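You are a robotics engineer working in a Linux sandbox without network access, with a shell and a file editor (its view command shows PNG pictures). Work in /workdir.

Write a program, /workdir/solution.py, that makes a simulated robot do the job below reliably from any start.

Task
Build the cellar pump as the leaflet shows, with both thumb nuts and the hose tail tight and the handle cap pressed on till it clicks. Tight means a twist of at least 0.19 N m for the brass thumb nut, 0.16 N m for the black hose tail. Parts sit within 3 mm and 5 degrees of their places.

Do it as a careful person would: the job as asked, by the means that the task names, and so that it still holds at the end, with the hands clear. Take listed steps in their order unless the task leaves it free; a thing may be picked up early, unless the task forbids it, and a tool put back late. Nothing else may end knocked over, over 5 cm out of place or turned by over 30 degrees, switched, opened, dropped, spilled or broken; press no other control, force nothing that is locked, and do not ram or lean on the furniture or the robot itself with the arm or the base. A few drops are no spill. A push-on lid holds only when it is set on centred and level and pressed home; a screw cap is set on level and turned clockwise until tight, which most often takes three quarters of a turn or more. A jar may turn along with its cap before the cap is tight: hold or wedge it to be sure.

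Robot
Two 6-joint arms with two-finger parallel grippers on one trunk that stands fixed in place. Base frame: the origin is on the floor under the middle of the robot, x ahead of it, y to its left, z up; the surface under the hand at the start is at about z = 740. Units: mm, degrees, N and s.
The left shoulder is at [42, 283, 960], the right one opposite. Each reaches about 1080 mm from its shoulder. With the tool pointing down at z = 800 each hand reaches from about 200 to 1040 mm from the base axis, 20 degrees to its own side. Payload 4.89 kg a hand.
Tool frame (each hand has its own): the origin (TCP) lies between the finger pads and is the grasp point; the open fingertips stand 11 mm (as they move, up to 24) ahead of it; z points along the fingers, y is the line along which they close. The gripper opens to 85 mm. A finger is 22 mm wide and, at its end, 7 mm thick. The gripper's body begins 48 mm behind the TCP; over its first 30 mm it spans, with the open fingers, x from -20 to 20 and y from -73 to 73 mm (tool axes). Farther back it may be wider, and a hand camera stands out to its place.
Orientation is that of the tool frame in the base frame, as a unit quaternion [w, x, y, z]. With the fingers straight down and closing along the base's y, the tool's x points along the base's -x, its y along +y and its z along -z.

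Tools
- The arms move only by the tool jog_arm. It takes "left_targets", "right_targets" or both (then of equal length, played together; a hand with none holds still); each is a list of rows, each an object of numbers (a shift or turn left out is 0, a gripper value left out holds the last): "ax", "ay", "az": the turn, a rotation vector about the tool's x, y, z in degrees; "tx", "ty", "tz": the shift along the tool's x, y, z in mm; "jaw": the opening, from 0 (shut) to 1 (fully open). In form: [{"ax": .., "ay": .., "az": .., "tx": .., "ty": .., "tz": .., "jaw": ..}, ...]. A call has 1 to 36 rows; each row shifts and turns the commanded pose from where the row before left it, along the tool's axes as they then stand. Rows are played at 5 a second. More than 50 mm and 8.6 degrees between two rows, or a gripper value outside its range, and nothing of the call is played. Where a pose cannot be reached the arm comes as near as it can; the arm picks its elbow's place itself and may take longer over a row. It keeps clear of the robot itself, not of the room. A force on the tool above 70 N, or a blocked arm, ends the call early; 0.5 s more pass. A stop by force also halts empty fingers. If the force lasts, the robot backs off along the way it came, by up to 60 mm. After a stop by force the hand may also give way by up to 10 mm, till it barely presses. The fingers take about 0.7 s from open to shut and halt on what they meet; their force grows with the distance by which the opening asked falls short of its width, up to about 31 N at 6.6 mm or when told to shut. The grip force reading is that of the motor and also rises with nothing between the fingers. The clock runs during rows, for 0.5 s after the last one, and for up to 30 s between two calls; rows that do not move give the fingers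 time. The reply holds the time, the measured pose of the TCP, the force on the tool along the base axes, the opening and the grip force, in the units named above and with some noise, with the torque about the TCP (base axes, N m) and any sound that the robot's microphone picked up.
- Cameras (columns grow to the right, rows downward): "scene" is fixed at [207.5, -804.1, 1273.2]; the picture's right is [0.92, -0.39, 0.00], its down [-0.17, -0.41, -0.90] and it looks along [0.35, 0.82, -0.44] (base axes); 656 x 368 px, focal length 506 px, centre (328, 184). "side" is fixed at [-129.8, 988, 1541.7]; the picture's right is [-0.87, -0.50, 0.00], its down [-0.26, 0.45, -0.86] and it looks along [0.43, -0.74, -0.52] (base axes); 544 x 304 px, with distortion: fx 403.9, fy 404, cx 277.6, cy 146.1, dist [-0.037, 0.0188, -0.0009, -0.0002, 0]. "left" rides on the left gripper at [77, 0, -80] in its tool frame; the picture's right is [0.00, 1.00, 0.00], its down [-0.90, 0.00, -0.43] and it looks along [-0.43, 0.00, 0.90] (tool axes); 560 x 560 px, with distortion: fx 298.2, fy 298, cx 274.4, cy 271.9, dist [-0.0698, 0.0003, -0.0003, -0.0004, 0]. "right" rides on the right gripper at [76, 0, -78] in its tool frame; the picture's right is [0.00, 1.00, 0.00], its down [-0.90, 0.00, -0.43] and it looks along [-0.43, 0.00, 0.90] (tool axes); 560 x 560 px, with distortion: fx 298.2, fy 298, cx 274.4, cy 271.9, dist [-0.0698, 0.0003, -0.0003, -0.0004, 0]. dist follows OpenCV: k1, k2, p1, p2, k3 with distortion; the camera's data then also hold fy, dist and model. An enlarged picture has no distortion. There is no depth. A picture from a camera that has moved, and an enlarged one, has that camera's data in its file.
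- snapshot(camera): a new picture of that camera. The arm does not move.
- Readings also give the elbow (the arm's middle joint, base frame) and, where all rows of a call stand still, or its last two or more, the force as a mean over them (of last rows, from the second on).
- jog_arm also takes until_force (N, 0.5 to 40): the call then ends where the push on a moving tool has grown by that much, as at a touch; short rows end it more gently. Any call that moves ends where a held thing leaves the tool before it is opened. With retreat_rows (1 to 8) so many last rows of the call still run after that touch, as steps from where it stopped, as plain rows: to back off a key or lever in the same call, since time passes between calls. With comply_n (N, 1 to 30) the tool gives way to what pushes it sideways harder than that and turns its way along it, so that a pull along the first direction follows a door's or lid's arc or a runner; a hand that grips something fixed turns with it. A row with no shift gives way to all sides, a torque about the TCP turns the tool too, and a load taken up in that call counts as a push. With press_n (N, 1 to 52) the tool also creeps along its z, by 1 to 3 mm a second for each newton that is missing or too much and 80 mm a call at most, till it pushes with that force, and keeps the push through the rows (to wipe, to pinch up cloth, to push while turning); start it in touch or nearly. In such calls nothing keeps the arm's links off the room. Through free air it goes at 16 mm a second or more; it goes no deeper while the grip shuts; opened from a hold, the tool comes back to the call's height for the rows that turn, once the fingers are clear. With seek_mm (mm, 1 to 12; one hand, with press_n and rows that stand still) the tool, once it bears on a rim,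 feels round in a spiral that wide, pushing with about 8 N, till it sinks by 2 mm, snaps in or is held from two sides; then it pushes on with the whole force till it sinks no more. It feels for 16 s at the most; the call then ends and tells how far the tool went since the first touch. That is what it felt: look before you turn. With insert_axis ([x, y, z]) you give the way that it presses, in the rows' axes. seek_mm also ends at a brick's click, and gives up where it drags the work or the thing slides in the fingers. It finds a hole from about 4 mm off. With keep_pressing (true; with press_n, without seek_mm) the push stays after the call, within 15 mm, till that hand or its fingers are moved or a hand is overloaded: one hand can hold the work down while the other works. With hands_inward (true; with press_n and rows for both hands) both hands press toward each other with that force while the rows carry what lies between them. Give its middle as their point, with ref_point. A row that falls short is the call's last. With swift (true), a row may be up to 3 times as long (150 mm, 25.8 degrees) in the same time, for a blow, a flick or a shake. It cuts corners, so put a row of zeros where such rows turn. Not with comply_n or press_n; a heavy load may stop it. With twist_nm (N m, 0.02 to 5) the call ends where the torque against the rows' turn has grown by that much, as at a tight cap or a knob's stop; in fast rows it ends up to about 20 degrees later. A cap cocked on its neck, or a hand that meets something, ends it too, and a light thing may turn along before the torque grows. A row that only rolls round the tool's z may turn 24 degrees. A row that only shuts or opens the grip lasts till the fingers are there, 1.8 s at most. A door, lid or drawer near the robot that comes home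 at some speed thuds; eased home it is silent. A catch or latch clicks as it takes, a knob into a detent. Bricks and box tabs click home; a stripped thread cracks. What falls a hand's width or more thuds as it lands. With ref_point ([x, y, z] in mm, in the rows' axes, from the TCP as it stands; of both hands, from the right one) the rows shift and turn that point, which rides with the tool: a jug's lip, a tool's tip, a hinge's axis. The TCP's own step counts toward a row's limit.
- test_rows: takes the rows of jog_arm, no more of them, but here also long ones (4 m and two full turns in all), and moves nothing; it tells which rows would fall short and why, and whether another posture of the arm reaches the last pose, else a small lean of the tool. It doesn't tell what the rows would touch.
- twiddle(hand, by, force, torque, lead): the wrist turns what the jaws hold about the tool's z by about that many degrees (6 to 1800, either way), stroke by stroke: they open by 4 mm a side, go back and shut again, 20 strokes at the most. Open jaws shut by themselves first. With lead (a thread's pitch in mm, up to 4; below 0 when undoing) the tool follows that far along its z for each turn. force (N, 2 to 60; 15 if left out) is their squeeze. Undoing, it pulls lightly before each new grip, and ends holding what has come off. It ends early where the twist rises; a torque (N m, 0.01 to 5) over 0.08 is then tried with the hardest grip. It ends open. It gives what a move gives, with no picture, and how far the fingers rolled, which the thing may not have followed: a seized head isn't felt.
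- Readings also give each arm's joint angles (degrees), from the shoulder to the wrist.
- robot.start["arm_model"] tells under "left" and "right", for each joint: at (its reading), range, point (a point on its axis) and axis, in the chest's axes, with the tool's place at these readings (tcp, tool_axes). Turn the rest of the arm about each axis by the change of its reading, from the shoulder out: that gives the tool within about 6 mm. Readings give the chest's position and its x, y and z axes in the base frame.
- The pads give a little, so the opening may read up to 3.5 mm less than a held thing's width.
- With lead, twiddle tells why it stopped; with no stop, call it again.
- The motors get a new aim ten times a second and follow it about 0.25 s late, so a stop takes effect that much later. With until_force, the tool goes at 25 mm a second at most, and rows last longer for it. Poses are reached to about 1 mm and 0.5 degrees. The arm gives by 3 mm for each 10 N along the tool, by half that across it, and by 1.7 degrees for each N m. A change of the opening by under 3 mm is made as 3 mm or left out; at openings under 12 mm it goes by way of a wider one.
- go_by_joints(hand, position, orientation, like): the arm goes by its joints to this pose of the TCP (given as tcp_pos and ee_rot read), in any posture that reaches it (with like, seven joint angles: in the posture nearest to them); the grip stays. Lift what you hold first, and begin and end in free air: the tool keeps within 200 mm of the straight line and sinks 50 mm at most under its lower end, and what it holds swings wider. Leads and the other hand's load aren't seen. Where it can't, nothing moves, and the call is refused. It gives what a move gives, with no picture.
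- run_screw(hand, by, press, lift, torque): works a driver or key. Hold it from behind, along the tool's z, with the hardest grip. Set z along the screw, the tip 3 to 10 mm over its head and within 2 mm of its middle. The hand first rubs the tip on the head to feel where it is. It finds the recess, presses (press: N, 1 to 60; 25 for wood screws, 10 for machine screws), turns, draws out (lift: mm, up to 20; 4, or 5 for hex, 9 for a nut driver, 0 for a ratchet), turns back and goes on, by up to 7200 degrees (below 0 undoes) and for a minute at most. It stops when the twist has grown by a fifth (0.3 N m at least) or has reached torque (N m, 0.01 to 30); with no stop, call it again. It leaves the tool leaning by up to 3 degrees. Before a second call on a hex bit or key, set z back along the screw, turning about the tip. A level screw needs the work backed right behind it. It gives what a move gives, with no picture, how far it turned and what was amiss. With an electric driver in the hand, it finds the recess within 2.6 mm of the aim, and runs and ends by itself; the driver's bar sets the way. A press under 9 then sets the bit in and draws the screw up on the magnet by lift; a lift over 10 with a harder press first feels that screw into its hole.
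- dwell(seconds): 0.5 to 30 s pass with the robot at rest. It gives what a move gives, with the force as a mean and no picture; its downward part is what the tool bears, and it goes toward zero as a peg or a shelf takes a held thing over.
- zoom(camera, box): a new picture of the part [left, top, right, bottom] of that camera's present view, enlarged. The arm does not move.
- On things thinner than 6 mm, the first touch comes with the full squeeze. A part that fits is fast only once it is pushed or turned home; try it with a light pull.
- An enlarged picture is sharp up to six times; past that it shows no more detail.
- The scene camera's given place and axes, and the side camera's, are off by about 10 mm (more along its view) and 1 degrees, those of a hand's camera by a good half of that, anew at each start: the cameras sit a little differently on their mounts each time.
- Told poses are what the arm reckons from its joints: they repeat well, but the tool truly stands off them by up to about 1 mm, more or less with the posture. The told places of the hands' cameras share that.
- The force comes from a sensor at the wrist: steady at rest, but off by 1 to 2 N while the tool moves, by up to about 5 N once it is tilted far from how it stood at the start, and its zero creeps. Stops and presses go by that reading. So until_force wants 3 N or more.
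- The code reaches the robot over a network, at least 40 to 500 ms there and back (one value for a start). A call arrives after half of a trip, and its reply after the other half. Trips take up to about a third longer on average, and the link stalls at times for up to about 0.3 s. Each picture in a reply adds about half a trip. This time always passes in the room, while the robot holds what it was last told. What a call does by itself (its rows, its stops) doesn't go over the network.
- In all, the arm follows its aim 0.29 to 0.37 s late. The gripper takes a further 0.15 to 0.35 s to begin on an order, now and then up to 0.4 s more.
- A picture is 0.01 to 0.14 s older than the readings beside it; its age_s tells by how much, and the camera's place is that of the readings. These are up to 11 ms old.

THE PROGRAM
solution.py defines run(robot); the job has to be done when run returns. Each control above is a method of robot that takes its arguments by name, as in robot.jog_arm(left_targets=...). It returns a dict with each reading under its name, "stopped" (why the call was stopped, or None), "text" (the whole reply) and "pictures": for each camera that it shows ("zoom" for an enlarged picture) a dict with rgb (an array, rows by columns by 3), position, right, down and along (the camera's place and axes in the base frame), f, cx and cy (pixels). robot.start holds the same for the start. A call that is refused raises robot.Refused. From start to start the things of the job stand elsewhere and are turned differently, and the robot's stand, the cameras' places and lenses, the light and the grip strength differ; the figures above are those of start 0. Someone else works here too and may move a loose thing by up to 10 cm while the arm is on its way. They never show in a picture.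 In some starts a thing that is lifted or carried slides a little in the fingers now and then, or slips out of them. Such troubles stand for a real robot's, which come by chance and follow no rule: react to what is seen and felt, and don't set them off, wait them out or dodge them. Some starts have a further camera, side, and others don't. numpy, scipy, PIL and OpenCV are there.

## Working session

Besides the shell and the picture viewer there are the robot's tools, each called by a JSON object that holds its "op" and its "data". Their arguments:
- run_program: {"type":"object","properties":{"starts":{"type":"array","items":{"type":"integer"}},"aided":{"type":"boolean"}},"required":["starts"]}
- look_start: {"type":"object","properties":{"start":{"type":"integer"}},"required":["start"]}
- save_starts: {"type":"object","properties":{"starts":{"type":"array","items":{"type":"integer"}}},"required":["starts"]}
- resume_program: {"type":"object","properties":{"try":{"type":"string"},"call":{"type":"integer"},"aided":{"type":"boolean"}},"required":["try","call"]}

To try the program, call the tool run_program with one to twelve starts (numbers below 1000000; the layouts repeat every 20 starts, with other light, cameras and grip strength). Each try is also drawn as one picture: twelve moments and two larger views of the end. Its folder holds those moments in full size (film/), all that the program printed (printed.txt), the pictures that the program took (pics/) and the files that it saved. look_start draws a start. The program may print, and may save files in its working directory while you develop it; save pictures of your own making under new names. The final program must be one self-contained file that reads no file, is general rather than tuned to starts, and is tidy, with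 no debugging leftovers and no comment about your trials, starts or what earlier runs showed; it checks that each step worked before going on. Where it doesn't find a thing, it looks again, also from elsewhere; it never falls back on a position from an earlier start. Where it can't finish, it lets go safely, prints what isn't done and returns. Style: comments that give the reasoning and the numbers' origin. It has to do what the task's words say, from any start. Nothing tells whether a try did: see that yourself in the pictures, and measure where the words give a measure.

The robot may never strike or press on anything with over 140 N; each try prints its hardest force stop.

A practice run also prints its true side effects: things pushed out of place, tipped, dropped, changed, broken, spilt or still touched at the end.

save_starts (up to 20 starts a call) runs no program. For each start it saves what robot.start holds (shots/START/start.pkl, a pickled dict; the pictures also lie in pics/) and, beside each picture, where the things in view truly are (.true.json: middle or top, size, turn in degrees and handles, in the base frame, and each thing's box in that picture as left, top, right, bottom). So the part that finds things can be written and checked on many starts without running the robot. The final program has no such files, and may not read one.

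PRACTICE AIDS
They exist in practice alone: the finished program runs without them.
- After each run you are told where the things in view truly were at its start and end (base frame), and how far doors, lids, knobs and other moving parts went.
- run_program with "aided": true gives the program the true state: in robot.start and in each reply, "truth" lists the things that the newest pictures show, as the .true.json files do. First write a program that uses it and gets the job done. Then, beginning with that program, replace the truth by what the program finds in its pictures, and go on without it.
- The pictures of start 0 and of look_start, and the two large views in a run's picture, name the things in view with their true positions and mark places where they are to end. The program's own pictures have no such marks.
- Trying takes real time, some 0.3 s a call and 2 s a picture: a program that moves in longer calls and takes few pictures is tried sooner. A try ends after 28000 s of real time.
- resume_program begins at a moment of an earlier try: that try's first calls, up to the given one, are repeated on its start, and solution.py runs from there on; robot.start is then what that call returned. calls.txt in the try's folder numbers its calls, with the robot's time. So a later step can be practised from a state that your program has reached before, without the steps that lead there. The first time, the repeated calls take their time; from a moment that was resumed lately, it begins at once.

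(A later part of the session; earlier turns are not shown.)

```bash
cd /workdir/dev; cat head.py p1_geom.py p2_parts.py
```

```text
from functools import lru_cache

import cv2
import numpy as np
from numpy.linalg import inv, norm
from scipy.optimize import least_squares
from scipy.spatial.transform import Rotation

# ------------------------------------------------------------------ poses (4 x 4, mm and degrees)

UP = np.array([0.0, 0.0, 1.0])


def unit(v):
    v = np.asarray(v, float)
    return v / np.maximum(norm(v, axis=-1, keepdims=True), 1e-12)


def shift(x=0.0, y=0.0, z=0.0):
    T = np.eye(4)
    T[:3, 3] = x, y, z
    return T


def turn(x=0.0, y=0.0, z=0.0):
    """The pose turned by the rotation vector (x, y, z)."""
    T = np.eye(4)
    T[:3, :3] = cv2.Rodrigues(np.radians([float(x), float(y), float(z)]))[0]
    return T


def rotvec(T):
    return Rotation.from_matrix(T[:3, :3]).as_rotvec(degrees=True)


def place(T, points):
    return np.asarray(points, float) @ T[:3, :3].T + T[:3, 3]


def angle(a, b):
    return float(np.degrees(np.arctan2(norm(np.cross(a, b)), np.dot(a, b))))


def swing(a, b):
    """The shortest turn that takes direction a to direction b."""
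    axis = np.cross(a, b)
    if norm(axis) < 1e-9:
        axis = np.cross(a, [0.6, 0.8, 0.0])
    return turn(*unit(axis) * angle(a, b))


def about(point, T):
    """The turn T carried out about a point."""
    return shift(*point) @ T @ shift(*-np.asarray(point, float))


def heading(v):
    return float(np.degrees(np.arctan2(v[1], v[0])))


def wrap(a, period=360.0):
    return (a + period / 2) % period - period / 2


def best_first(choices):
    """Sorts tuples that begin with their merit."""
    return sorted(choices, key=lambda choice: -choice[0])


def best_of(choices):
    return best_first(choices)[0]


# ------------------------------------------------------------------ shapes


def segment(a, b, step):
    """Points along a straight edge, and its direction at each."""
    a, b = np.asarray(a, float), np.asarray(b, float)
    n = max(1, round(norm(b - a) / step))
    return a + np.outer((np.arange(n) + 0.5) / n, b - a), np.tile(unit(b - a), (n, 1))


class Lathe:
    """A turned solid: outer and inner profile as (radius, height) pairs from the bottom up.
    Its rims between the two `dull` heights do not show in pictures."""

    CELL = 0.125  # mm to a cell of the distance table over radius and height

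    def __init__(self, outer, inner=(), at=np.eye(4), dull=(0, 0)):
        self.outer, self.inner = np.array(outer, float), np.array(inner, float).reshape(-1, 2)
        self.at, self.back = at, inv(at)
        self.rims = [(r, z) for r, z in np.vstack([self.outer, self.inner]) if not dull[0] < z < dull[1]]
        self.low = np.array([0.0, self.outer[0, 1] - 2])
        self.high = self.outer.max(0) + 2
        closing = self.inner[::-1] if len(self.inner) else self.outer[[-1, 0]] * [0, 1]
        section = np.zeros(((self.high - self.low) / self.CELL + 2).astype(int)[::-1], np.uint8)
        corners = (np.vstack([self.outer, closing]) - self.low) / self.CELL
        cv2.fillPoly(section, [np.round(corners).astype(np.int32)], 1)
        out, deep = (cv2.distanceTransform(m, cv2.DIST_L2, 5) for m in (1 - section, section))
        self.table = (out - np.maximum(deep - 1, 0)) * self.CELL

    def distance(self, points):
        p = place(self.back, points)
        r, z = np.hypot(p[..., 0], p[..., 1]), p[..., 2]
        rc, zc = np.minimum(r, self.high[0]), np.clip(z, self.low[1], self.high[1])
        cell = self.table[((zc - self.low[1]) / self.CELL + 0.5).astype(int),
                          (rc / self.CELL + 0.5).astype(int)]
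        return cell + np.hypot(r - rc, z - zc)

    def edges(self, eye, step):
        """Its rims, and the outlines of its walls as seen from the eye."""
        ex, ey, ez = place(self.back, eye)
        found = []
        for r, z in self.rims:
            a = np.linspace(0, 2 * np.pi, max(10, round(2 * np.pi * r / step)), endpoint=False)
            c, s = np.cos(a), np.sin(a)
            found.append((np.c_[r * c, r * s, np.full(len(a), z)], np.c_[-s, c, 0 * a]))
        for (r0, z0), (r1, z1) in zip(self.outer, self.outer[1:]):
            if z1 - z0 > 1.5:
                # The line of sight grazes the cone where its radius at the eye's height
                # equals the eye's distance from the axis along that meridian.
                graze = (r0 + (r1 - r0) * (ez - z0) / (z1 - z0)) / max(np.hypot(ex, ey), 1e-6)
                for side in (-1, 1) if abs(graze) < 0.9 else ():
                    a = np.arctan2(ey, ex) + side * np.arccos(graze)
                    c, s = np.cos(a), np.sin(a)
                    found.append(segment((r0 * c, r0 * s, z0), (r1 * c, r1 * s, z1), step))
        return [(place(self.at, p), t @ self.at[:3, :3].T) for p, t in found]

    def skin(self, step):
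        """Points all over its outside."""
        profile = np.vstack([self.outer[:1] * [0, 1], self.outer, self.outer[-1:] * [0, 1]])
        if len(self.inner):
            profile[[0, -1]] = self.inner[[0, -1]]
        rings = np.vstack([profile] + [segment(a, b, step)[0] for a, b in zip(profile, profile[1:])
                                       if norm(b - a) > step])
        return place(self.at, [(r * np.cos(a), r * np.sin(a), z) for r, z in rings
                               for a in np.linspace(0, 2 * np.pi, int(2 * np.pi * r / step) + 2)])


class Prism:
    """A convex outline (anticlockwise) drawn up from one height to another."""

    def __init__(self, outline, low, high, at=np.eye(4), sides=None):
        self.outline, self.low, self.high = np.array(outline, float), low, high
        self.at, self.back = at, inv(at)
        self.sides = list(zip(self.outline, np.roll(self.outline, -1, 0)))
        along = unit([b - a for a, b in self.sides])
        self.normals = np.c_[along[:, 1], -along[:, 0]]
        self.offsets = (self.normals * self.outline).sum(1)
        self.shown = self.sides if sides is None else [self.sides[i] for i in sides]

    def distance(self, points):
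        x, y, z = np.moveaxis(place(self.back, points), -1, 0)
        far = np.maximum(self.low - z, z - self.high)
        for (nx, ny), offset in zip(self.normals, self.offsets):
            far = np.maximum(far, x * nx + y * ny - offset)
        return far

    def edges(self, eye, step):
        found = [segment((*a, z), (*b, z), step) for z in (self.low, self.high) for a, b in self.shown]
        return [(place(self.at, p), t @ self.at[:3, :3].T) for p, t in found]

    def skin(self, step):
        """Points all over its sides."""
        rim = np.vstack([self.outline] + [segment(a, b, step)[0] for a, b in self.sides])
        heights = np.linspace(self.low, self.high, int((self.high - self.low) / step) + 2)
        return place(self.at, [(x, y, z) for x, y in rim for z in heights])


class Placed:
    """Solids that stand at a pose, as one solid."""

    def __init__(self, solids, at):
        self.solids, self.at, self.back = solids, at, inv(at)

    def distance(self, points):
        return distance(self.solids, place(self.back, points))

    def edges(self, eye, step):
        points, tangents = edges(self.solids, place(self.back, eye), step)
        return [(place(self.at, points), tangents @ self.at[:3, :3].T)]

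    def skin(self, step):
        return place(self.at, skin(self.solids, step))


def box(x0, x1, y0, y1, z0, z1, sides=None):
    (x0, x1), (y0, y1) = sorted((x0, x1)), sorted((y0, y1))
    return Prism([(x0, y0), (x1, y0), (x1, y1), (x0, y1)], z0, z1, sides=sides)


def tube(outer, inner, low, high, x=0.0, y=0.0):
    bore = [(inner, low), (inner, high)] if inner else ()
    return Lathe([(outer, low), (outer, high)], bore, shift(x, y))


def rod(a, b, radius):
    a, b = np.array(a, float), np.array(b, float)
    return Lathe([(radius, 0), (radius, norm(b - a))], at=shift(*a) @ swing(UP, b - a), dull=(-np.inf, np.inf))


def distance(solids, points):
    """About how far each point is from the nearest of the solids; below 0 inside."""
    return np.min([solid.distance(points) for solid in solids], axis=0)


def skin(solids, step):
    return np.vstack([solid.skin(step) for solid in solids])


def edges(solids, eye, step):
    found = [edge for solid in solids for edge in solid.edges(eye, step)]
    return np.vstack([p for p, _ in found]), np.vstack([t for _, t in found])


def hidden(solids, points, eye):
    """Which points the solids hide from the eye. Each line of sight is walked in steps as long
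    as the free room round it, and of 0.7 mm at least."""
    ray, left = unit(eye - points), norm(eye - points, axis=1)
    gone, blocked = np.full(len(points), 0.7), np.zeros(len(points), bool)
    live = np.arange(len(points))
    for count in range(40):
        if not len(live):
            break
        room = distance(solids, points[live] + ray[live] * gone[live, None])
        blocked[live] = room < -0.15
        gone[live] += np.maximum(room, 0.7 + 0.1 * count)
        live = live[~blocked[live] & (gone[live] < left[live])]
    return blocked
# ------------------------------------------------------------------ the kit
# Sizes were measured on enlarged pictures of the parts. A part's frame has its origin in the
# middle of its underside and z up its axis. On the built pump x runs along the two studs and
# -y points along the foot's arrow, where the leaflet has the outlet and the motor's label.

STUD, OUTLET = 66.0, 68.0  # the studs' and the outlet's distance from the pump's axis
BOARD = 12.0  # the work board's thickness
ON_BUSH = 57.6  # the TCP's height over the foot's underside when the shut fingertips touch its bush
ARROW = np.array([0.0, -35.0, 9.7])  # the yellow arrow on the foot
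TABLE = 740.0  # about the height of the bench top, as the task gives it


class Part:
    def __init__(self, name, solids, colour, area, period=None, share=0.8):
        """area: the square mm that it covers from above, and share: how much of it has its colour.
        period: the turn (degrees) after which it looks the same; None if it is round."""
        self.name, self.solids, self.colour, self.period = name, solids, colour, period
        self.area, self.share = area, share
        self.skin = skin(solids, 4.0)
        self.few = self.skin[::len(self.skin) // 60 + 1]
        self.height = float(self.skin[:, 2].max())
        self.middle = np.array([0.0, 0.0, self.height / 2])
        self.radius = float(norm(self.skin - self.middle, axis=1).max())

    def flipped(self, T):
        return T @ about(self.middle, turn(y=180))

    def alike(self, T, like):
        """Of the poses in which it looks as at T, the nearest to another."""
        if self in REVERSIBLE and T[:3, 2] @ like[:3, 2] < 0:
            T = self.flipped(T)
        spin = heading((inv(T) @ swing(like[:3, 2], T[:3, 2]) @ like)[:3, 0])
        return T @ turn(z=spin - wrap(spin, self.period) if self.period else spin)

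    def apart(self, a, b):
        """The mm and the degrees between two of its poses."""
        return norm(place(a, self.middle) - place(b, self.middle)), norm(rotvec(inv(b) @ self.alike(a, b)))


FOOT = Part('pump foot', [
    Prism([(82.7, -21.2), (82.7, 21.2), (30.5, 49.3), (-30.5, 49.3),
           (-82.7, 21.2), (-82.7, -21.2), (-30.5, -49.3), (30.5, -49.3)], 0, 9.1),
    Lathe([(24.3, 9.7), (24.3, 11.8), (22.4, 13.8)]),
    Lathe([(7, 13.8), (7, 33.8)], [(3.1, 13.8), (3.1, 32.3), (4.55, 33.8)]),
    *[tube(9, 0, 9.7, 29.4, x) for x in (-STUD, STUD)],
    *[Lathe([(3, 29.4), (3, 77), (2.2, 78)], at=shift(x)) for x in (-STUD, STUD)]], 'black', 12000, 180)
STRAINER = Part('strainer ring', [
    Lathe([(29, 0), (29, 19.8)], [(26.1, 0), (24.9, 1.2), (24.9, 18.6), (26.1, 19.8)])], 'steel', 700, share=0.5)
CASING = Part('casing', [
    Lathe([(35.9, 0), (35.9, 24)], [(10.9, 0), (10.9, 2.9), (26.9, 2.9), (26.9, 22.6), (27.9, 24)]),
    Lathe([(15, 0), (15, 44)], [(6.55, 0), (6.55, 42), (8.6, 44)], shift(y=-OUTLET)),
    box(-11.8, 11.8, -58, -34, 1, 20, (1, 3)),
    *[tube(12, 3.55, 0, 23.8, x) for x in (-STUD, STUD)],
    *[box(35 * s, 58 * s, -8.9, 8.9, 0, 23.8, (0, 2)) for s in (-1, 1)]], 'yellow', 6000, 360)
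SHAFT = Part('shaft', [Lathe([(2.2, 0), (3, 0.8), (3, 65.2), (2.2, 66)])], 'white', 100, share=0.4)
IMPELLER = Part('impeller', [
    Lathe([(23.4, 0), (23.4, 2.4), (9.9, 2.4), (9.9, 16), (9.9, 43)], [(3.35, 0), (3.35, 43)])], 'red', 1700, share=0.45)
SEAL = Part('sealing ring', [
    Lathe([(25.2, 0), (26.5, 4.9), (29.5, 4.9), (29.5, 8)], [(21.9, 0), (21.9, 8)])], 'blue', 1200)
# The soft seal lifts only when squeezed to 47 mm or less; it then narrows, but grows no longer.
# The fingers end 1.3 mm short of the opening that is asked.
SEAL_SQUEEZE = 41.0
SQUEEZED_SEAL = Part(SEAL.name, [Placed(SEAL.solids, np.diag([1, (SEAL_SQUEEZE + 1.3) / 59, 1, 1]))], 'blue', 850)
MOTOR = Part('motor', [
    Lathe([(33.9, 0), (33.9, 5.9), (27.9, 5.9), (27.9, 79), (27.1, 80), (24.9, 80), (24.9, 86.4), (23.3, 88)]),
    *[tube(12, 3.7, 0, 5.9, x) for x in (-STUD, STUD)],
    *[box(33 * s, 58 * s, -8.8, 8.8, 0, 5.9, (0, 2)) for s in (-1, 1)]], 'black', 5000, 180, 0.6)
NUT = Part('thumb nut', [
    Lathe([(8, 0), (8, 5), (12.8, 5), (12.8, 16)], [(3.3, 0), (3.3, 16)])], 'brass', 480)
POPPET = Part('valve poppet', [
    Lathe([(4.75, 0), (5.95, 1.2), (5.95, 12), (10.5, 12), (10.5, 14.9), (9.9, 15.5), (5, 15.5), (5, 27.8), (3.8, 29)])],
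    'green', 340)
TAIL = Part('hose tail', [
    Lathe([(19.6, 0), (19.6, 21), (15, 21), (9.35, 31), (9.35, 34), (10.95, 34), (9.35, 42),
           (10.95, 42), (9.35, 50), (10.95, 50), (9.35, 59)],
          [(17, 0), (15.5, 2), (15.5, 18), (6.9, 26), (6.9, 59)], dull=(25, 55))], 'black', 1500)
CAP = Part('handle cap', [
    Lathe([(29, 0), (29, 11), (24, 16)]), rod((-12.8, 0, 38.2), (12.8, 0, 38.2), 4),
    *[rod((19 * s, 0, 16), (19 * s, 0, 32.3), 4) for s in (-1, 1)],
    *[rod((19 * s, 0, 32.3), (12.8 * s, 0, 38.2), 4) for s in (-1, 1)]], 'yellow', 2600, 180)

REVERSIBLE = (STRAINER, SHAFT)  # the same either way up

# Where a part that lies is taken across its axis: the height of the fingers' middle on it, its width
# there, and how far their tips pass its axis. The first leave its upper end free for the other hand.
CROSS_GRIPS = {TAIL: [(10, 38.5, 10), (19, 38.5, 10)], POPPET: [(-2, 11.8, 6), (6, 21, 6), (13.4, 21, 6)],
               SHAFT: [(16, 6, 2.5), (33, 6, 2.5)], IMPELLER: [(1, 46.8, 10)], STRAINER: [(-4, 58, 10), (10, 58, 10)],
               NUT: [(-7, 16, 7), (10, 25.6, 7)], MOTOR: [(26, 55.8, 10)], CAP: [(0, 58, 10)]}

# What is glued to the work board, in the frame of the foot that stands in its nest: the board,
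# the nest's four strips, the shaft's block, the low block beside it and the seal's two rails.
SHAFT_HOME = shift(150, -65)
SHAFT_BLOCK = box(134, 166, -81, -49, 0, 26)
FIXTURES = [box(-350, 350, -120, 200, -BOARD, 0),
            *[box(-20, 20, 50 * s, 59 * s, 0, 7) for s in (-1, 1)],
            *[box(82 * s, 91 * s, -20, 20, 0, 7) for s in (-1, 1)],
            SHAFT_BLOCK, box(197, 227, -80, -50, 0, 10),
            *[box(-150 + 13 * s, -150 + 22 * s, 99, 167, 0, 9) for s in (-1, 1)]]


def ground(points, blocks):
    """The height of the bench, or of the highest of these blocks, under each point."""
    return np.max([np.where(block.distance(points * [1, 1, 0] + UP * block.high) < 0.01, block.high, -BOARD)
                   for block in blocks], axis=0)


# The bench top, and the room that is left to the leaflet's stand and the wall behind the board.
BENCH = [box(-1200, 1200, -600, 700, -100, -BOARD),
         Prism([(212, -BOARD), (700, -BOARD), (700, 270), (418, 270)], -270, 270,
               turn(z=90) @ turn(x=90)),
         box(-1200, 1200, 420, 700, -BOARD, 400)]


def tip_depth(gap):
    """How far the fingertips stand ahead of the TCP: they swing on links 57 mm long."""
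    return float(np.sqrt(57.15 ** 2 - (gap / 2 - 5.2) ** 2) - 32.5)


@lru_cache(maxsize=None)
def fingers(gap):
    """The palm and the fingers in the tool frame, at an opening of so many whole mm."""
    tip, half = tip_depth(gap), gap / 2
    knuckle = (61 + 14 * (gap / 85) ** 0.7, -65 - 0.3 * gap)
    links = [(half + 1, tip - 38), (5, -80), (knuckle[0], knuckle[1] - 7), (knuckle[0], knuckle[1] + 6),
             (half + 32, tip - 45), (half + 13, tip - 38)]
    solids = [box(-19, 19, -24, 24, -105, -49)]
    for s in (-1, 1):
        solids += [box(-11, 11, s * half, s * (half + 7), tip - 38, tip),
                   box(-8, 8, s * (half + 7), s * (half + 13), tip - 38, tip - 6),
                   Prism(links, -17, 17, turn(z=90 * s) @ turn(x=90))]
    return solids


# The gripper's base, the camera with its bracket, and the box on the side opposite.
WRIST = [tube(38, 0, -160, -103), box(62, 99, -15, 15, -120, -84), box(38, 62, -6, 6, -130, -104),
         box(-54, -29, -22, 22, -123, -85)]


@lru_cache(maxsize=None)
def gripper_skin(gap):
    return skin(fingers(gap) + WRIST, 5.0)
```

```bash
cd /workdir/dev; cat p3_vision.py p4_hand.py
```

```text
# ------------------------------------------------------------------ pictures and model fitting


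def gradients(rgb, blur):
    """The products xx, xy and yy of a picture's slopes. The root lifts the faint edges within black parts."""
    smooth = cv2.GaussianBlur(np.sqrt(rgb.astype(np.float32) + 20) * 20, (0, 0), blur)
    gx = cv2.Sobel(smooth, cv2.CV_32F, 1, 0, scale=0.125)
    gy = cv2.Sobel(smooth, cv2.CV_32F, 0, 1, scale=0.125)
    return np.dstack([(gx * gx).mean(2), (gx * gy).mean(2), (gy * gy).mean(2)])


class View:
    """One undistorted picture with its camera's pose (x right, y down, z along the view)."""

    def __init__(self, picture, correction=np.eye(4)):
        self.told = np.eye(4)
        axes = np.column_stack([picture['right'], picture['down'], picture['along']])
        self.told[:3, :3] = Rotation.from_matrix(axes).as_matrix()
        self.told[:3, 3] = picture['position']
        self.camera = self.told @ correction
        # Pixel i covers i to i + 1 in the camera's data; arrays index its middle.
        self.f, self.centre = picture['f'], np.array([picture['cx'], picture['cy']]) - 0.5
        self.rgb = np.ascontiguousarray(picture['rgb'])
        self.size = np.array(self.rgb.shape[1::-1])
        self.tensor = gradients(self.rgb, 1.0)
        self.grain = float(np.sqrt(np.median(self.tensor[..., 0] + self.tensor[..., 2])))

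    @property
    def eye(self):
        return self.camera[:3, 3]

    def pixels(self, points):
        p = place(inv(self.camera), points)
        return self.centre + self.f * p[..., :2] / np.maximum(p[..., 2:], 1e-3)

    def scale(self, point):
        """Pixels to the millimetre at this point."""
        return self.f / place(inv(self.camera), point)[2]

    def shows(self, points, border=3):
        uv = self.pixels(points)
        return ((uv > border) & (uv < self.size - 1 - border)).all(-1)

    def on_plane(self, pixel, z):
        ray = self.camera[:3, :3] @ np.r_[(np.asarray(pixel) - self.centre) / self.f, 1.0]
        return self.eye + ray * (z - self.eye[2]) / ray[2]

    def seen_edges(self, solids, T, step, screens=()):
        """The model's edge points and directions, in its own frame, that this picture can show."""
        eye = place(inv(T), self.eye)
        points, tangents = edges(solids, eye, step)
        keep = self.shows(place(T, points))
        for others, at in [(solids, T), *screens]:
            local = inv(at) @ T
            keep[keep] = ~hidden(others, place(local, points[keep]), place(local, eye))
        return points[keep], tangents[keep]

    def normals(self, points, tangents):
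        along = unit(self.pixels(points + 0.1 * tangents) - self.pixels(points))
        return np.c_[-along[:, 1], along[:, 0]]

    def strength(self, uv, normals):
        """How much more the picture changes across an edge than along it, at these pixels."""
        uv = uv.astype(np.float32)
        xx, xy, yy = np.moveaxis(cv2.remap(self.tensor, uv[..., 0], uv[..., 1], cv2.INTER_LINEAR), -1, 0)
        nx, ny = normals[:, :1], normals[:, 1:]
        across = np.maximum(xx * nx * nx + 2 * xy * nx * ny + yy * ny * ny, 0)
        return np.sqrt(across) - 2 * np.sqrt(np.maximum(xx + yy - across, 0))

    def match(self, points, tangents, sigma):
        """For each model point the offset (px) to the picture's edges within about sigma (px),
        how sure that is (0 to 1), and the change of the offset with the point's place."""
        uv, normals = self.pixels(points), self.normals(points, tangents)
        offsets = np.arange(-np.ceil(3 * sigma + 1), np.ceil(3 * sigma + 1) + 1)
        s = self.strength(uv[:, None] + normals[:, None] * offsets[:, None], normals)
        left, middle, right = s[:, :-2], s[:, 1:-1], s[:, 2:]
        peak = (middle > left) & (middle >= right) & (middle > 0)
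        where = offsets[1:-1] + 0.5 * (left - right) / np.minimum(left - 2 * middle + right, -1e-6)
        where = np.where(peak, where, 0)
        clear = middle ** 2 / (middle ** 2 + (2.5 * self.grain + 0.4) ** 2)
        weight = peak * clear * np.exp(-0.5 * (where / sigma) ** 2)
        p = place(inv(self.camera), points)
        slope = np.c_[normals, -(normals * p[:, :2]).sum(1) / p[:, 2]] * (self.f / p[:, 2:])
        return ((weight * where).sum(1) / (weight.sum(1) + 1e-9), weight.max(1),
                slope @ self.camera[:3, :3].T)


# One picture tells little of a thing's distance and lean, and clutter draws a fit astray. So each
# is held to what the thing can do, in mm along three axes and degrees about them:
LEVEL = ((8, 8, 0.2), (0.1, 0.1, 8))  # slide and turn on what it stands on,
RESTING = ((3, 3, 1), 4)  # also lean a little,
FREE = (2, 3)  # be a little off in any way,
GUIDED = ((0.5, 0.5, 3), (1.5, 1.5, 3))  # stay high on the pump,
PINCHED = ((0.5, 0.4, 2), (0.5, 2, 1))  # slide and swing between the pads (tool axes).


def fit(solids, T, views, reach, trust, screens=(), axes=np.eye(3)):
    """Moves a model from pose T till its edges lie on those in the views.

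    Edges are first sought about `reach` mm round the model's, then ever closer. `trust` tells
    how far (mm, degrees; one number or one for each of the axes) the true pose may be from T, and
    holds what the views leave open.
    Gives the pose and the share of the model's edges that each view bears out."""
    start = T
    root = np.kron(np.eye(2), axes) / np.concatenate([np.broadcast_to(each, 3) for each in trust])
    stiffness = root @ root.T
    sigmas = np.geomspace(reach, 0.2, int(2.5 * np.log(reach / 0.2)) + 2)
    for stage, sigma in enumerate(sigmas):
        if stage % 3 == 0:
            steps = [max(0.6, 3.5 / view.scale(T[:3, 3])) for view in views]
            seen = [view.seen_edges(solids, T, step, screens) for view, step in zip(views, steps)]
            if sum(len(points) for points, _ in seen) < 12:
                return T, [0.0] * len(views)
            middle = np.vstack([points for points, _ in seen]).mean(0)
        for _ in range(3):
            pivot = place(T, middle)
            normal = stiffness.copy()
            pull = stiffness @ np.r_[place(start, middle) - pivot, rotvec(start @ inv(T))]
            support = []
            for view, step, (points, tangents) in zip(views, steps, seen):
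                if len(points) < 6:
                    support.append(0.0)
                    continue
                points, scale = place(T, points), view.scale(pivot)
                offset, sure, slope = view.match(points, tangents @ T[:3, :3].T, max(sigma * scale, 0.9))
                rows = np.c_[slope, np.radians(np.cross(points - pivot, slope))]
                # Each 5 mm of edge counts as one measurement, good to 0.1 mm plus 0.3 px.
                weight = sure * step / 5 / ((0.1 + 0.3 * sigma) * scale + 0.3) ** 2
                normal += rows.T @ (rows * weight[:, None])
                pull += rows.T @ (weight * offset)
                support.append(float(sure.mean()))
            move = np.linalg.solve(normal, pull)
            T = shift(*move[:3]) @ about(pivot, turn(*move[3:])) @ T
    return T, support


# Hue (degrees), saturation, and brightness against the picture's upper quartile, each from and to. They
# are wide, for any light; the wood has hues of 28 to 43 and a saturation of 0.4 at most.
COLOURS = {'yellow': (40, 70, 0.5, 1, 0.3, 9), 'brass': (28, 100, 0.22, 1, 0.2, 9),
           'red': (335, 375, 0.3, 1, 0.1, 9), 'green': (95, 170, 0.25, 1, 0.2, 9),
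           'blue': (205, 240, 0.45, 1, 0.3, 9), 'black': (0, 360, 0, 0.5, 0, 0.65),
           'steel': (0, 360, 0, 0.33, 0.4, 9), 'white': (0, 360, 0, 0.25, 0.8, 9)}


@lru_cache(maxsize=None)
def outline(part, azimuth, elevation):
    """A part's visible edge points and their directions, as seen from afar."""
    eye = part.middle + place(turn(z=azimuth) @ turn(y=-elevation), [450, 0, 0])
    points, tangents = edges(part.solids, eye, max(2.0, part.radius / 8))
    seen = ~hidden(part.solids, points, eye)
    return points[seen], tangents[seen]


class Sketch:
    """A view at about a pixel to the millimetre, as maps of colours and of edges in eight
    directions, over which the outline of a part can be slid. The hand's own fingers are left out."""

    def __init__(self, view, hand):
        self.view, self.shrink = view, min(1.0, 1.1 / view.scale(view.on_plane(view.size / 2, TABLE)))
        rgb = cv2.resize(view.rgb, None, fx=self.shrink, fy=self.shrink, interpolation=cv2.INTER_AREA)
        self.size = np.array(rgb.shape[1::-1])
        self.open = np.ones(rgb.shape[:2], np.uint8)
        for solid in fingers(round(hand.gap))[1:]:
            corners = np.clip(self.pixels(place(hand.tool, solid.skin(100))), -5000, 5000)
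            cv2.fillConvexPoly(self.open, cv2.convexHull(corners.astype(np.int32)), 0)
        self.hsv = cv2.cvtColor(cv2.blur(rgb, (2, 2)).astype(np.float32) / 255, cv2.COLOR_RGB2HSV)
        self.hsv[..., 2] /= np.percentile(self.hsv[..., 2], 75)
        xx, xy, yy = np.moveaxis(gradients(rgb, 0.8), -1, 0)
        floor = 2 * np.sqrt(np.median(xx + yy)) + 2.5
        maps = []
        for a in np.arange(8) * np.pi / 8:
            across = np.maximum(xx * np.cos(a) ** 2 + xy * np.sin(2 * a) + yy * np.sin(a) ** 2, 0)
            edge = np.maximum(np.sqrt(across) - 1.2 * np.sqrt(np.maximum(xx + yy - across, 0)), 0) ** 2
            maps.append(cv2.GaussianBlur(cv2.dilate(edge / (edge + floor ** 2), np.ones((3, 3))), (0, 0), 1.0))
        # Clutter, which has edges every way, counts for less.
        self.maps = (np.array(maps) - 0.5 * np.mean(maps, axis=0)) * self.open
        self.masks = {}

    def pixels(self, points):
        return (self.view.pixels(points) + 0.5) * self.shrink - 0.5

    def spread(self, points, steps):
        """Rows and columns of these points when they are shifted by each of the steps, both ways."""
        u, v = np.round(self.pixels(points)).astype(int).T
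        return (np.clip(v[:, None, None] + steps[:, None], 0, self.size[1] - 1),
                np.clip(u[:, None, None] + steps, 0, self.size[0] - 1))

    def mask(self, colour):
        if colour not in self.masks:
            hue0, hue1, sat0, sat1, value0, value1 = COLOURS[colour]
            hue, sat, value = np.moveaxis(self.hsv, -1, 0)
            self.masks[colour] = self.open * (((hue - hue0) % 360 <= hue1 - hue0) & (sat >= sat0) & (sat <= sat1)
                                              & (value >= value0) & (value <= value1)).astype(np.float32)
        return self.masks[colour]

    def area(self, colour, point, reach):
        """How many square mm of this colour show within `reach` of a point."""
        scale = self.view.scale(point) * self.shrink
        (u0, v0), (u1, v1) = (np.maximum(self.pixels(point) + way * reach * scale, 0).astype(int) for way in (-1, 1))
        return self.mask(colour)[v0:v1, u0:u1].sum() / scale ** 2

    def coloured(self, part, T, steps=np.array([0])):
        """From 0.2 to 1, how well the picture has a part's colour where it would be."""
        share = self.mask(part.colour)[self.spread(place(T, part.few), steps)].mean(0)
        return np.minimum(1, 0.2 + share / part.share)

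    def slide(self, part, T, reach):
        """Slides a part from pose T by up to `reach` mm, on the level, to where its outline and its
        colour suit the picture best. Gives a mark for that (up to about 0.6) and the pose."""
        sight = place(inv(T), self.view.eye) - part.middle
        azimuth, elevation = heading(sight), 10 * round(9 - angle(sight, UP) / 10)
        if part.period:
            points, tangents = outline(part, 20 * round(azimuth % part.period / 20), elevation)
            facing = T @ turn(z=azimuth - azimuth % part.period)
        else:
            points, tangents = outline(part, 0, elevation)
            facing = T @ turn(z=azimuth)
        points, middle = place(facing, points), place(T, part.middle)
        normals = self.view.normals(points, tangents @ facing[:3, :3].T)
        directions = np.round(np.arctan2(normals[:, 1], normals[:, 0]) * 8 / np.pi).astype(int) % 8
        scale = self.view.scale(middle) * self.shrink
        steps = np.arange(-round(reach * scale), round(reach * scale) + 1, 2 if reach > 8 else 1)
        marks = (self.maps[(directions[:, None, None], *self.spread(points, steps))].mean(0)
                 * self.coloured(part, T, steps))
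        row, column = np.unravel_index(marks.argmax(), marks.shape)
        moved = self.view.on_plane(self.view.pixels(middle) + steps[[column, row]] / self.shrink, middle[2])
        T = shift(*moved - middle) @ T
        return marks.max() * self.view.shows(place(T, part.few), 0).mean() ** 2, T


def search(part, sketches, spots, poses, free=lambda T: True):
    """The four likeliest poses of a part within 20 mm of these spots, the best first. poses(spot)
    tells how it may lie there, and free(T) whether there is room for it. The second pass takes up
    the best places anew, as the ground there may be higher or lower than at the spots."""
    for reach, distinct in ((20, (25, 360)), (7, (15, 25))):
        found, best = [], []
        for spot in spots:
            showing = [sketch for sketch in sketches if sketch.view.shows(spot, 0)
                       and sketch.area(part.colour, spot, 20 + part.radius / 2) > part.share * part.area / 4]
            if showing:
                found += [sketch.slide(part, T, reach) for T in poses(spot) for sketch in showing]
        for _, T in best_first(found)[:400]:
            if len(best) < 4 and all((np.array(part.apart(T, other)) > distinct).any() for other in best) and free(T):
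                best.append(T)
        spots = [place(T, part.middle) for T in best]
    return best
# ------------------------------------------------------------------ one arm with its gripper and camera

DOWN = turn(y=180)  # fingers straight down, the camera on the side of the robot
ROW_KEYS = ('tx', 'ty', 'tz', 'ax', 'ay', 'az')
STILL = {'tx': 0.0}
GIVE = np.array([0.15, 0.15, 0.3])  # mm that the tool gives for each newton, along its axes
# Joint limits that keep clear of the stretched and the folded elbow, of the wrist's flip and of
# the hand meeting its own forearm.
SOFT_LIMITS = np.array([(-160, 160), (-85, 105), (-1, 1), (10, 152), (0, 200), (20, 160), (-168, 168)])


class Trouble(Exception):
    """Something did not go as planned; the step is taken up again from a new look."""


def opening(gap):
    return {'jaw': float(np.clip(gap / 85, 0, 1))}


def opened(width):
    """The opening with which the fingers come round a thing: 8 mm to spare on each side."""
    return round(min(85, width + 16))


def posture(T):
    """A tool pose as place, lean from straight down (two numbers) and turn about its own axis."""
    lean = swing(-UP, T[:3, 2])
    return np.r_[T[:3, 3], rotvec(lean)[:2], heading((inv(lean) @ T @ DOWN)[:3, 0])]


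def tool_at(x, y, z, lean_x=0.0, lean_y=0.0, yaw=0.0):
    return shift(x, y, z) @ turn(lean_x, lean_y) @ turn(z=yaw) @ DOWN


class Hand:
    def __init__(self, robot, side):
        self.robot, self.side = robot, side
        self.sign = 1 if side == 'left' else -1
        self.read(robot.start)
        model = robot.start['arm_model'][side]
        self.zero, self.pivots, self.axes = (np.array(model[k], float) for k in ('at', 'point', 'axis'))
        self.pivots += robot.start['chest position']
        self.zero_tool = self.aim = self.tool
        ranges = np.array(model['range'], float)
        self.limits = np.maximum(SOFT_LIMITS[:, 0], ranges[:, 0]), np.minimum(SOFT_LIMITS[:, 1], ranges[:, 1])
        self.lens = robot.start['pictures'][side]
        self.mount = inv(self.tool) @ View(self.lens).told
        self.correction = np.eye(4)  # from the camera's told pose to its true one
        self.clicked = False  # whether a click was heard while this hand moved

    def read(self, reply):
        w, *xyz = reply[f'{self.side}_ee_rot']
        self.tool = shift(*reply[f'{self.side}_tcp_pos'])
        self.tool[:3, :3] = Rotation.from_quat([*xyz, w]).as_matrix()
        self.joints = np.array(reply[f'{self.side}_joint angles'], float)
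        self.force = np.array(reply[f'{self.side}_ft_force'], float)
        self.torque = np.array(reply[f'{self.side}_ft_torque'], float)
        self.gap = float(reply[f'{self.side}_finger_gap'])
        return reply

    # ---- kinematics

    def chain(self, joints):
        """The tool's pose, and a point on each joint's axis and its direction."""
        T, pivots, axes = np.eye(4), [], []
        for pivot, axis, change in zip(self.pivots, self.axes, joints - self.zero):
            pivots.append(place(T, pivot))
            axes.append(T[:3, :3] @ axis)
            step = turn(*axis * change)
            step[:3, 3] = pivot - step[:3, :3] @ pivot
            T = T @ step
        return T @ self.zero_tool, np.array(pivots), np.array(axes)

    def bones(self, joints):
        """Points along the middle of the forearm, the wrist and the gripper."""
        T, pivots, _ = self.chain(joints)
        corners = [*pivots[3:], T[:3, 3]]
        return np.vstack([np.linspace(a, b, 8) for a, b in zip(corners, corners[1:])])

    def solve(self, goal, joints):
        """The joint angles for a pose near to that of the given ones; None if there are none."""
        for _ in range(12):
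            T, pivots, axes = self.chain(joints)
            spin = cv2.Rodrigues(goal[:3, :3] @ T[:3, :3].T)[0].ravel()
            error = np.r_[goal[:3, 3] - T[:3, 3], 200 * spin]
            if norm(error) < 2:
                return joints
            J = np.c_[np.cross(axes, T[:3, 3] - pivots), 200 * axes].T
            change = np.degrees(J.T @ np.linalg.solve(J @ J.T + 25 * np.eye(6), error))
            joints = joints + change * min(1.0, 25 / np.abs(change).max())
        return None

    def line(self, start, joints, goal):
        """A straight way from start to goal, as (first posture, last posture, last joints), turning
        whichever way round the wrist allows; None if the arm cannot follow it."""
        a, b = posture(start), posture(goal)
        short = wrap(b[5] - a[5])
        slack = np.minimum(self.limits[0], joints - 1), np.maximum(self.limits[1], joints + 1)
        for yaw in (short, short - np.copysign(360, short)):
            b[5], q = a[5] + yaw, joints
            count = 1 + int(max(norm((b - a)[:3]) / 90, norm((b - a)[3:5]) / 15, abs(yaw) / 45))
            for u in np.arange(1, count + 1) / count:
                q = self.solve(tool_at(*a + (b - a) * u), q)
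                if q is None or (q < slack[0]).any() or (q > slack[1]).any():
                    break
            else:
                return a, b.copy(), q
        return None

    def reach(self, goal):
        """The joint angles at a pose, coming from where the arm stood at first; None if out of reach."""
        way = self.line(self.zero_tool, self.zero, goal)
        return None if way is None else way[2]

    # ---- moving

    def jog(self, rows, **options):
        reply = self.robot.jog_arm(**{f'{self.side}_targets': rows}, **options)
        self.follow(rows, reply)
        return reply

    def follow(self, rows, reply):
        """Keeps track of the commanded pose, on which the next rows build. The arm comes to rest
        up to 0.5 mm off it, so one reading tells it only roughly."""
        self.read(reply)
        self.clicked |= any(sound in reply['text'].partition('heard:')[2] for sound in ('snap', 'click'))
        start = self.aim
        for row in rows:
            step = [row.get(key, 0.0) for key in ROW_KEYS]
            self.aim = self.aim @ shift(*step[:3]) @ turn(*step[3:])
        relaxed = self.tool @ shift(*-GIVE * (self.force @ self.tool[:3, :3]) * (norm(self.force) > 3))
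        off = inv(self.aim) @ relaxed
        lost = reply['stopped'] or norm(off[:3, 3]) > 2 or norm(rotvec(off)) > 1
        far = norm(self.aim[:3, 3] - start[:3, 3]) > 100
        self.aim = relaxed if lost else (self.aim @ shift(*off[:3, 3] * (0.8 if far else 0.3))
                                         @ turn(*rotvec(off) * 0.3))

    def rows_through(self, poses, start=None):
        steps = [inv(a) @ b for a, b in zip([self.aim if start is None else start, *poses], poses)]
        return [dict(zip(ROW_KEYS, map(float, np.r_[step[:3, 3], rotvec(step)]))) for step in steps]

    def glide(self, stops, speed=1.0):
        """A pose for each row of a way through free air: straight from stop to stop, easing in and
        out, at up to 80 mm and 18 degrees a row."""
        poses, at, joints = [], self.aim, self.joints
        for stop in stops:
            way = self.line(at, joints, stop)
            if way is None:
                raise Trouble(f'the {self.side} arm cannot reach a pose')
            a, b, joints = way
            length = max(norm((b - a)[:3]) / 80, (norm((b - a)[3:5]) + abs(b[5] - a[5])) / 18) / speed
            pace, at = np.array([0.25]), stop
            while pace.sum() < length:
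                row = np.arange(len(pace) + 1)
                pace = np.minimum(1, 0.25 + 0.35 * np.minimum(row, row[::-1]))
            poses += [tool_at(*a + (b - a) * u) for u in np.cumsum(pace) / pace.sum()]
        return poses

    def go(self, *stops, speed=1.0, gap=None):
        """Moves through the stops; the fingers take this opening on the way."""
        play({self: self.glide(stops, speed)}, gap)

    def settle(self, goal, within=0.6):
        """Goes to the goal, and again till the readings have it close enough across the tool."""
        for _ in range(4):
            if norm((inv(goal) @ self.tool)[:3, 3] * [1, 1, 0.4]) < within and norm(rotvec(inv(goal) @ self.tool)) < 0.5:
                break
            self.go(goal)

    def feel(self, force, *legs):
        """Moves along legs, each a goal and the mm to a row, till the push has grown by `force`.
        Tells whether it has. A stop takes 0.35 s, in which 1.5 mm a row add 9 N."""
        poses, start = [], self.aim
        for goal, step in legs:
            rest = inv(start) @ goal
            count = 1 + int(max(norm(rest[:3, 3]) / step, norm(rotvec(rest)) / 4))
            poses += [start @ shift(*rest[:3, 3] * u) @ turn(*rotvec(rest) * u)
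                      for u in np.arange(1, count + 1) / count]
            start = goal
        return any(self.jog(self.rows_through(poses[first:first + 35]) + [STILL], until_force=force)['stopped']
                   for first in range(0, len(poses), 35))

    def jaws(self, gap, *stops):
        """Opens or shuts the fingers, and when they are there goes through the stops."""
        self.jog([opening(gap), *self.rows_through(self.glide(stops, 0.4)), STILL])

    # ---- looking

    def camera_over(self, point, away, lean_x=0.0, lean_y=0.0, yaw=0.0, inward=0.0):
        """The tool pose from which the camera sees the point `away` mm off: straight along the
        tool, or by `inward` degrees toward the fingers."""
        sight = place(turn(y=-inward), UP * away)
        return tool_at(*point, lean_x, lean_y, yaw) @ shift(*-self.mount[:3, 3] - sight)

    def eye(self, tool=None):
        return ((self.tool if tool is None else tool) @ self.mount @ self.correction)[:3, 3]

    def look(self, points, border=8.0):
        """An enlarged picture of the room round these points."""
        p = place(inv(self.tool @ self.mount @ self.correction), np.atleast_2d(points))
        depth = np.maximum(p[:, 2:], 20)
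        xy = np.clip(p[:, :2] / depth, -1.2, 1.2)
        bent = xy * (1 + self.lens['dist'][0] * (xy * xy).sum(1, keepdims=True))
        uv = [self.lens['cx'], self.lens['cy']] + self.lens['f'] * bent
        side = min(self.lens['rgb'].shape[:2])
        # Past six times an enlarged picture shows no more.
        half = np.clip(np.ptp(uv, axis=0).max() / 2 + border * self.lens['f'] / depth.mean(),
                       side / 11, side / 2)
        middle = np.clip((uv.min(0) + uv.max(0)) / 2, half, side - half)
        return self.picture([int(round(c)) for c in (*middle - half, *middle + half)])

    def picture(self, frame):
        return View(self.robot.zoom(camera=self.side, box=frame)['pictures']['zoom'], self.correction)


def play(ways, gap=None):
    """Plays the poses of one hand or of both together, 35 rows to a call."""
    longest = max(map(len, ways.values()))
    for first in range(0, longest, 35):
        count = min(35, longest - first) + 1
        rows = {hand: (hand.rows_through(poses[first:first + 35]) + [STILL] * count)[:count]
                for hand, poses in ways.items()}
        for hand in ways if gap else ():
            rows[hand][count // 3] = {**rows[hand][count // 3], **opening(gap)}
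        robot = next(iter(ways)).robot
        reply = robot.jog_arm(swift=True, **{f'{hand.side}_targets': rows[hand] for hand in ways})
        for hand in ways:
            hand.follow(rows[hand], reply)
        if reply['stopped']:
            raise Trouble(f"an arm was stopped: {reply['stopped']}")
```

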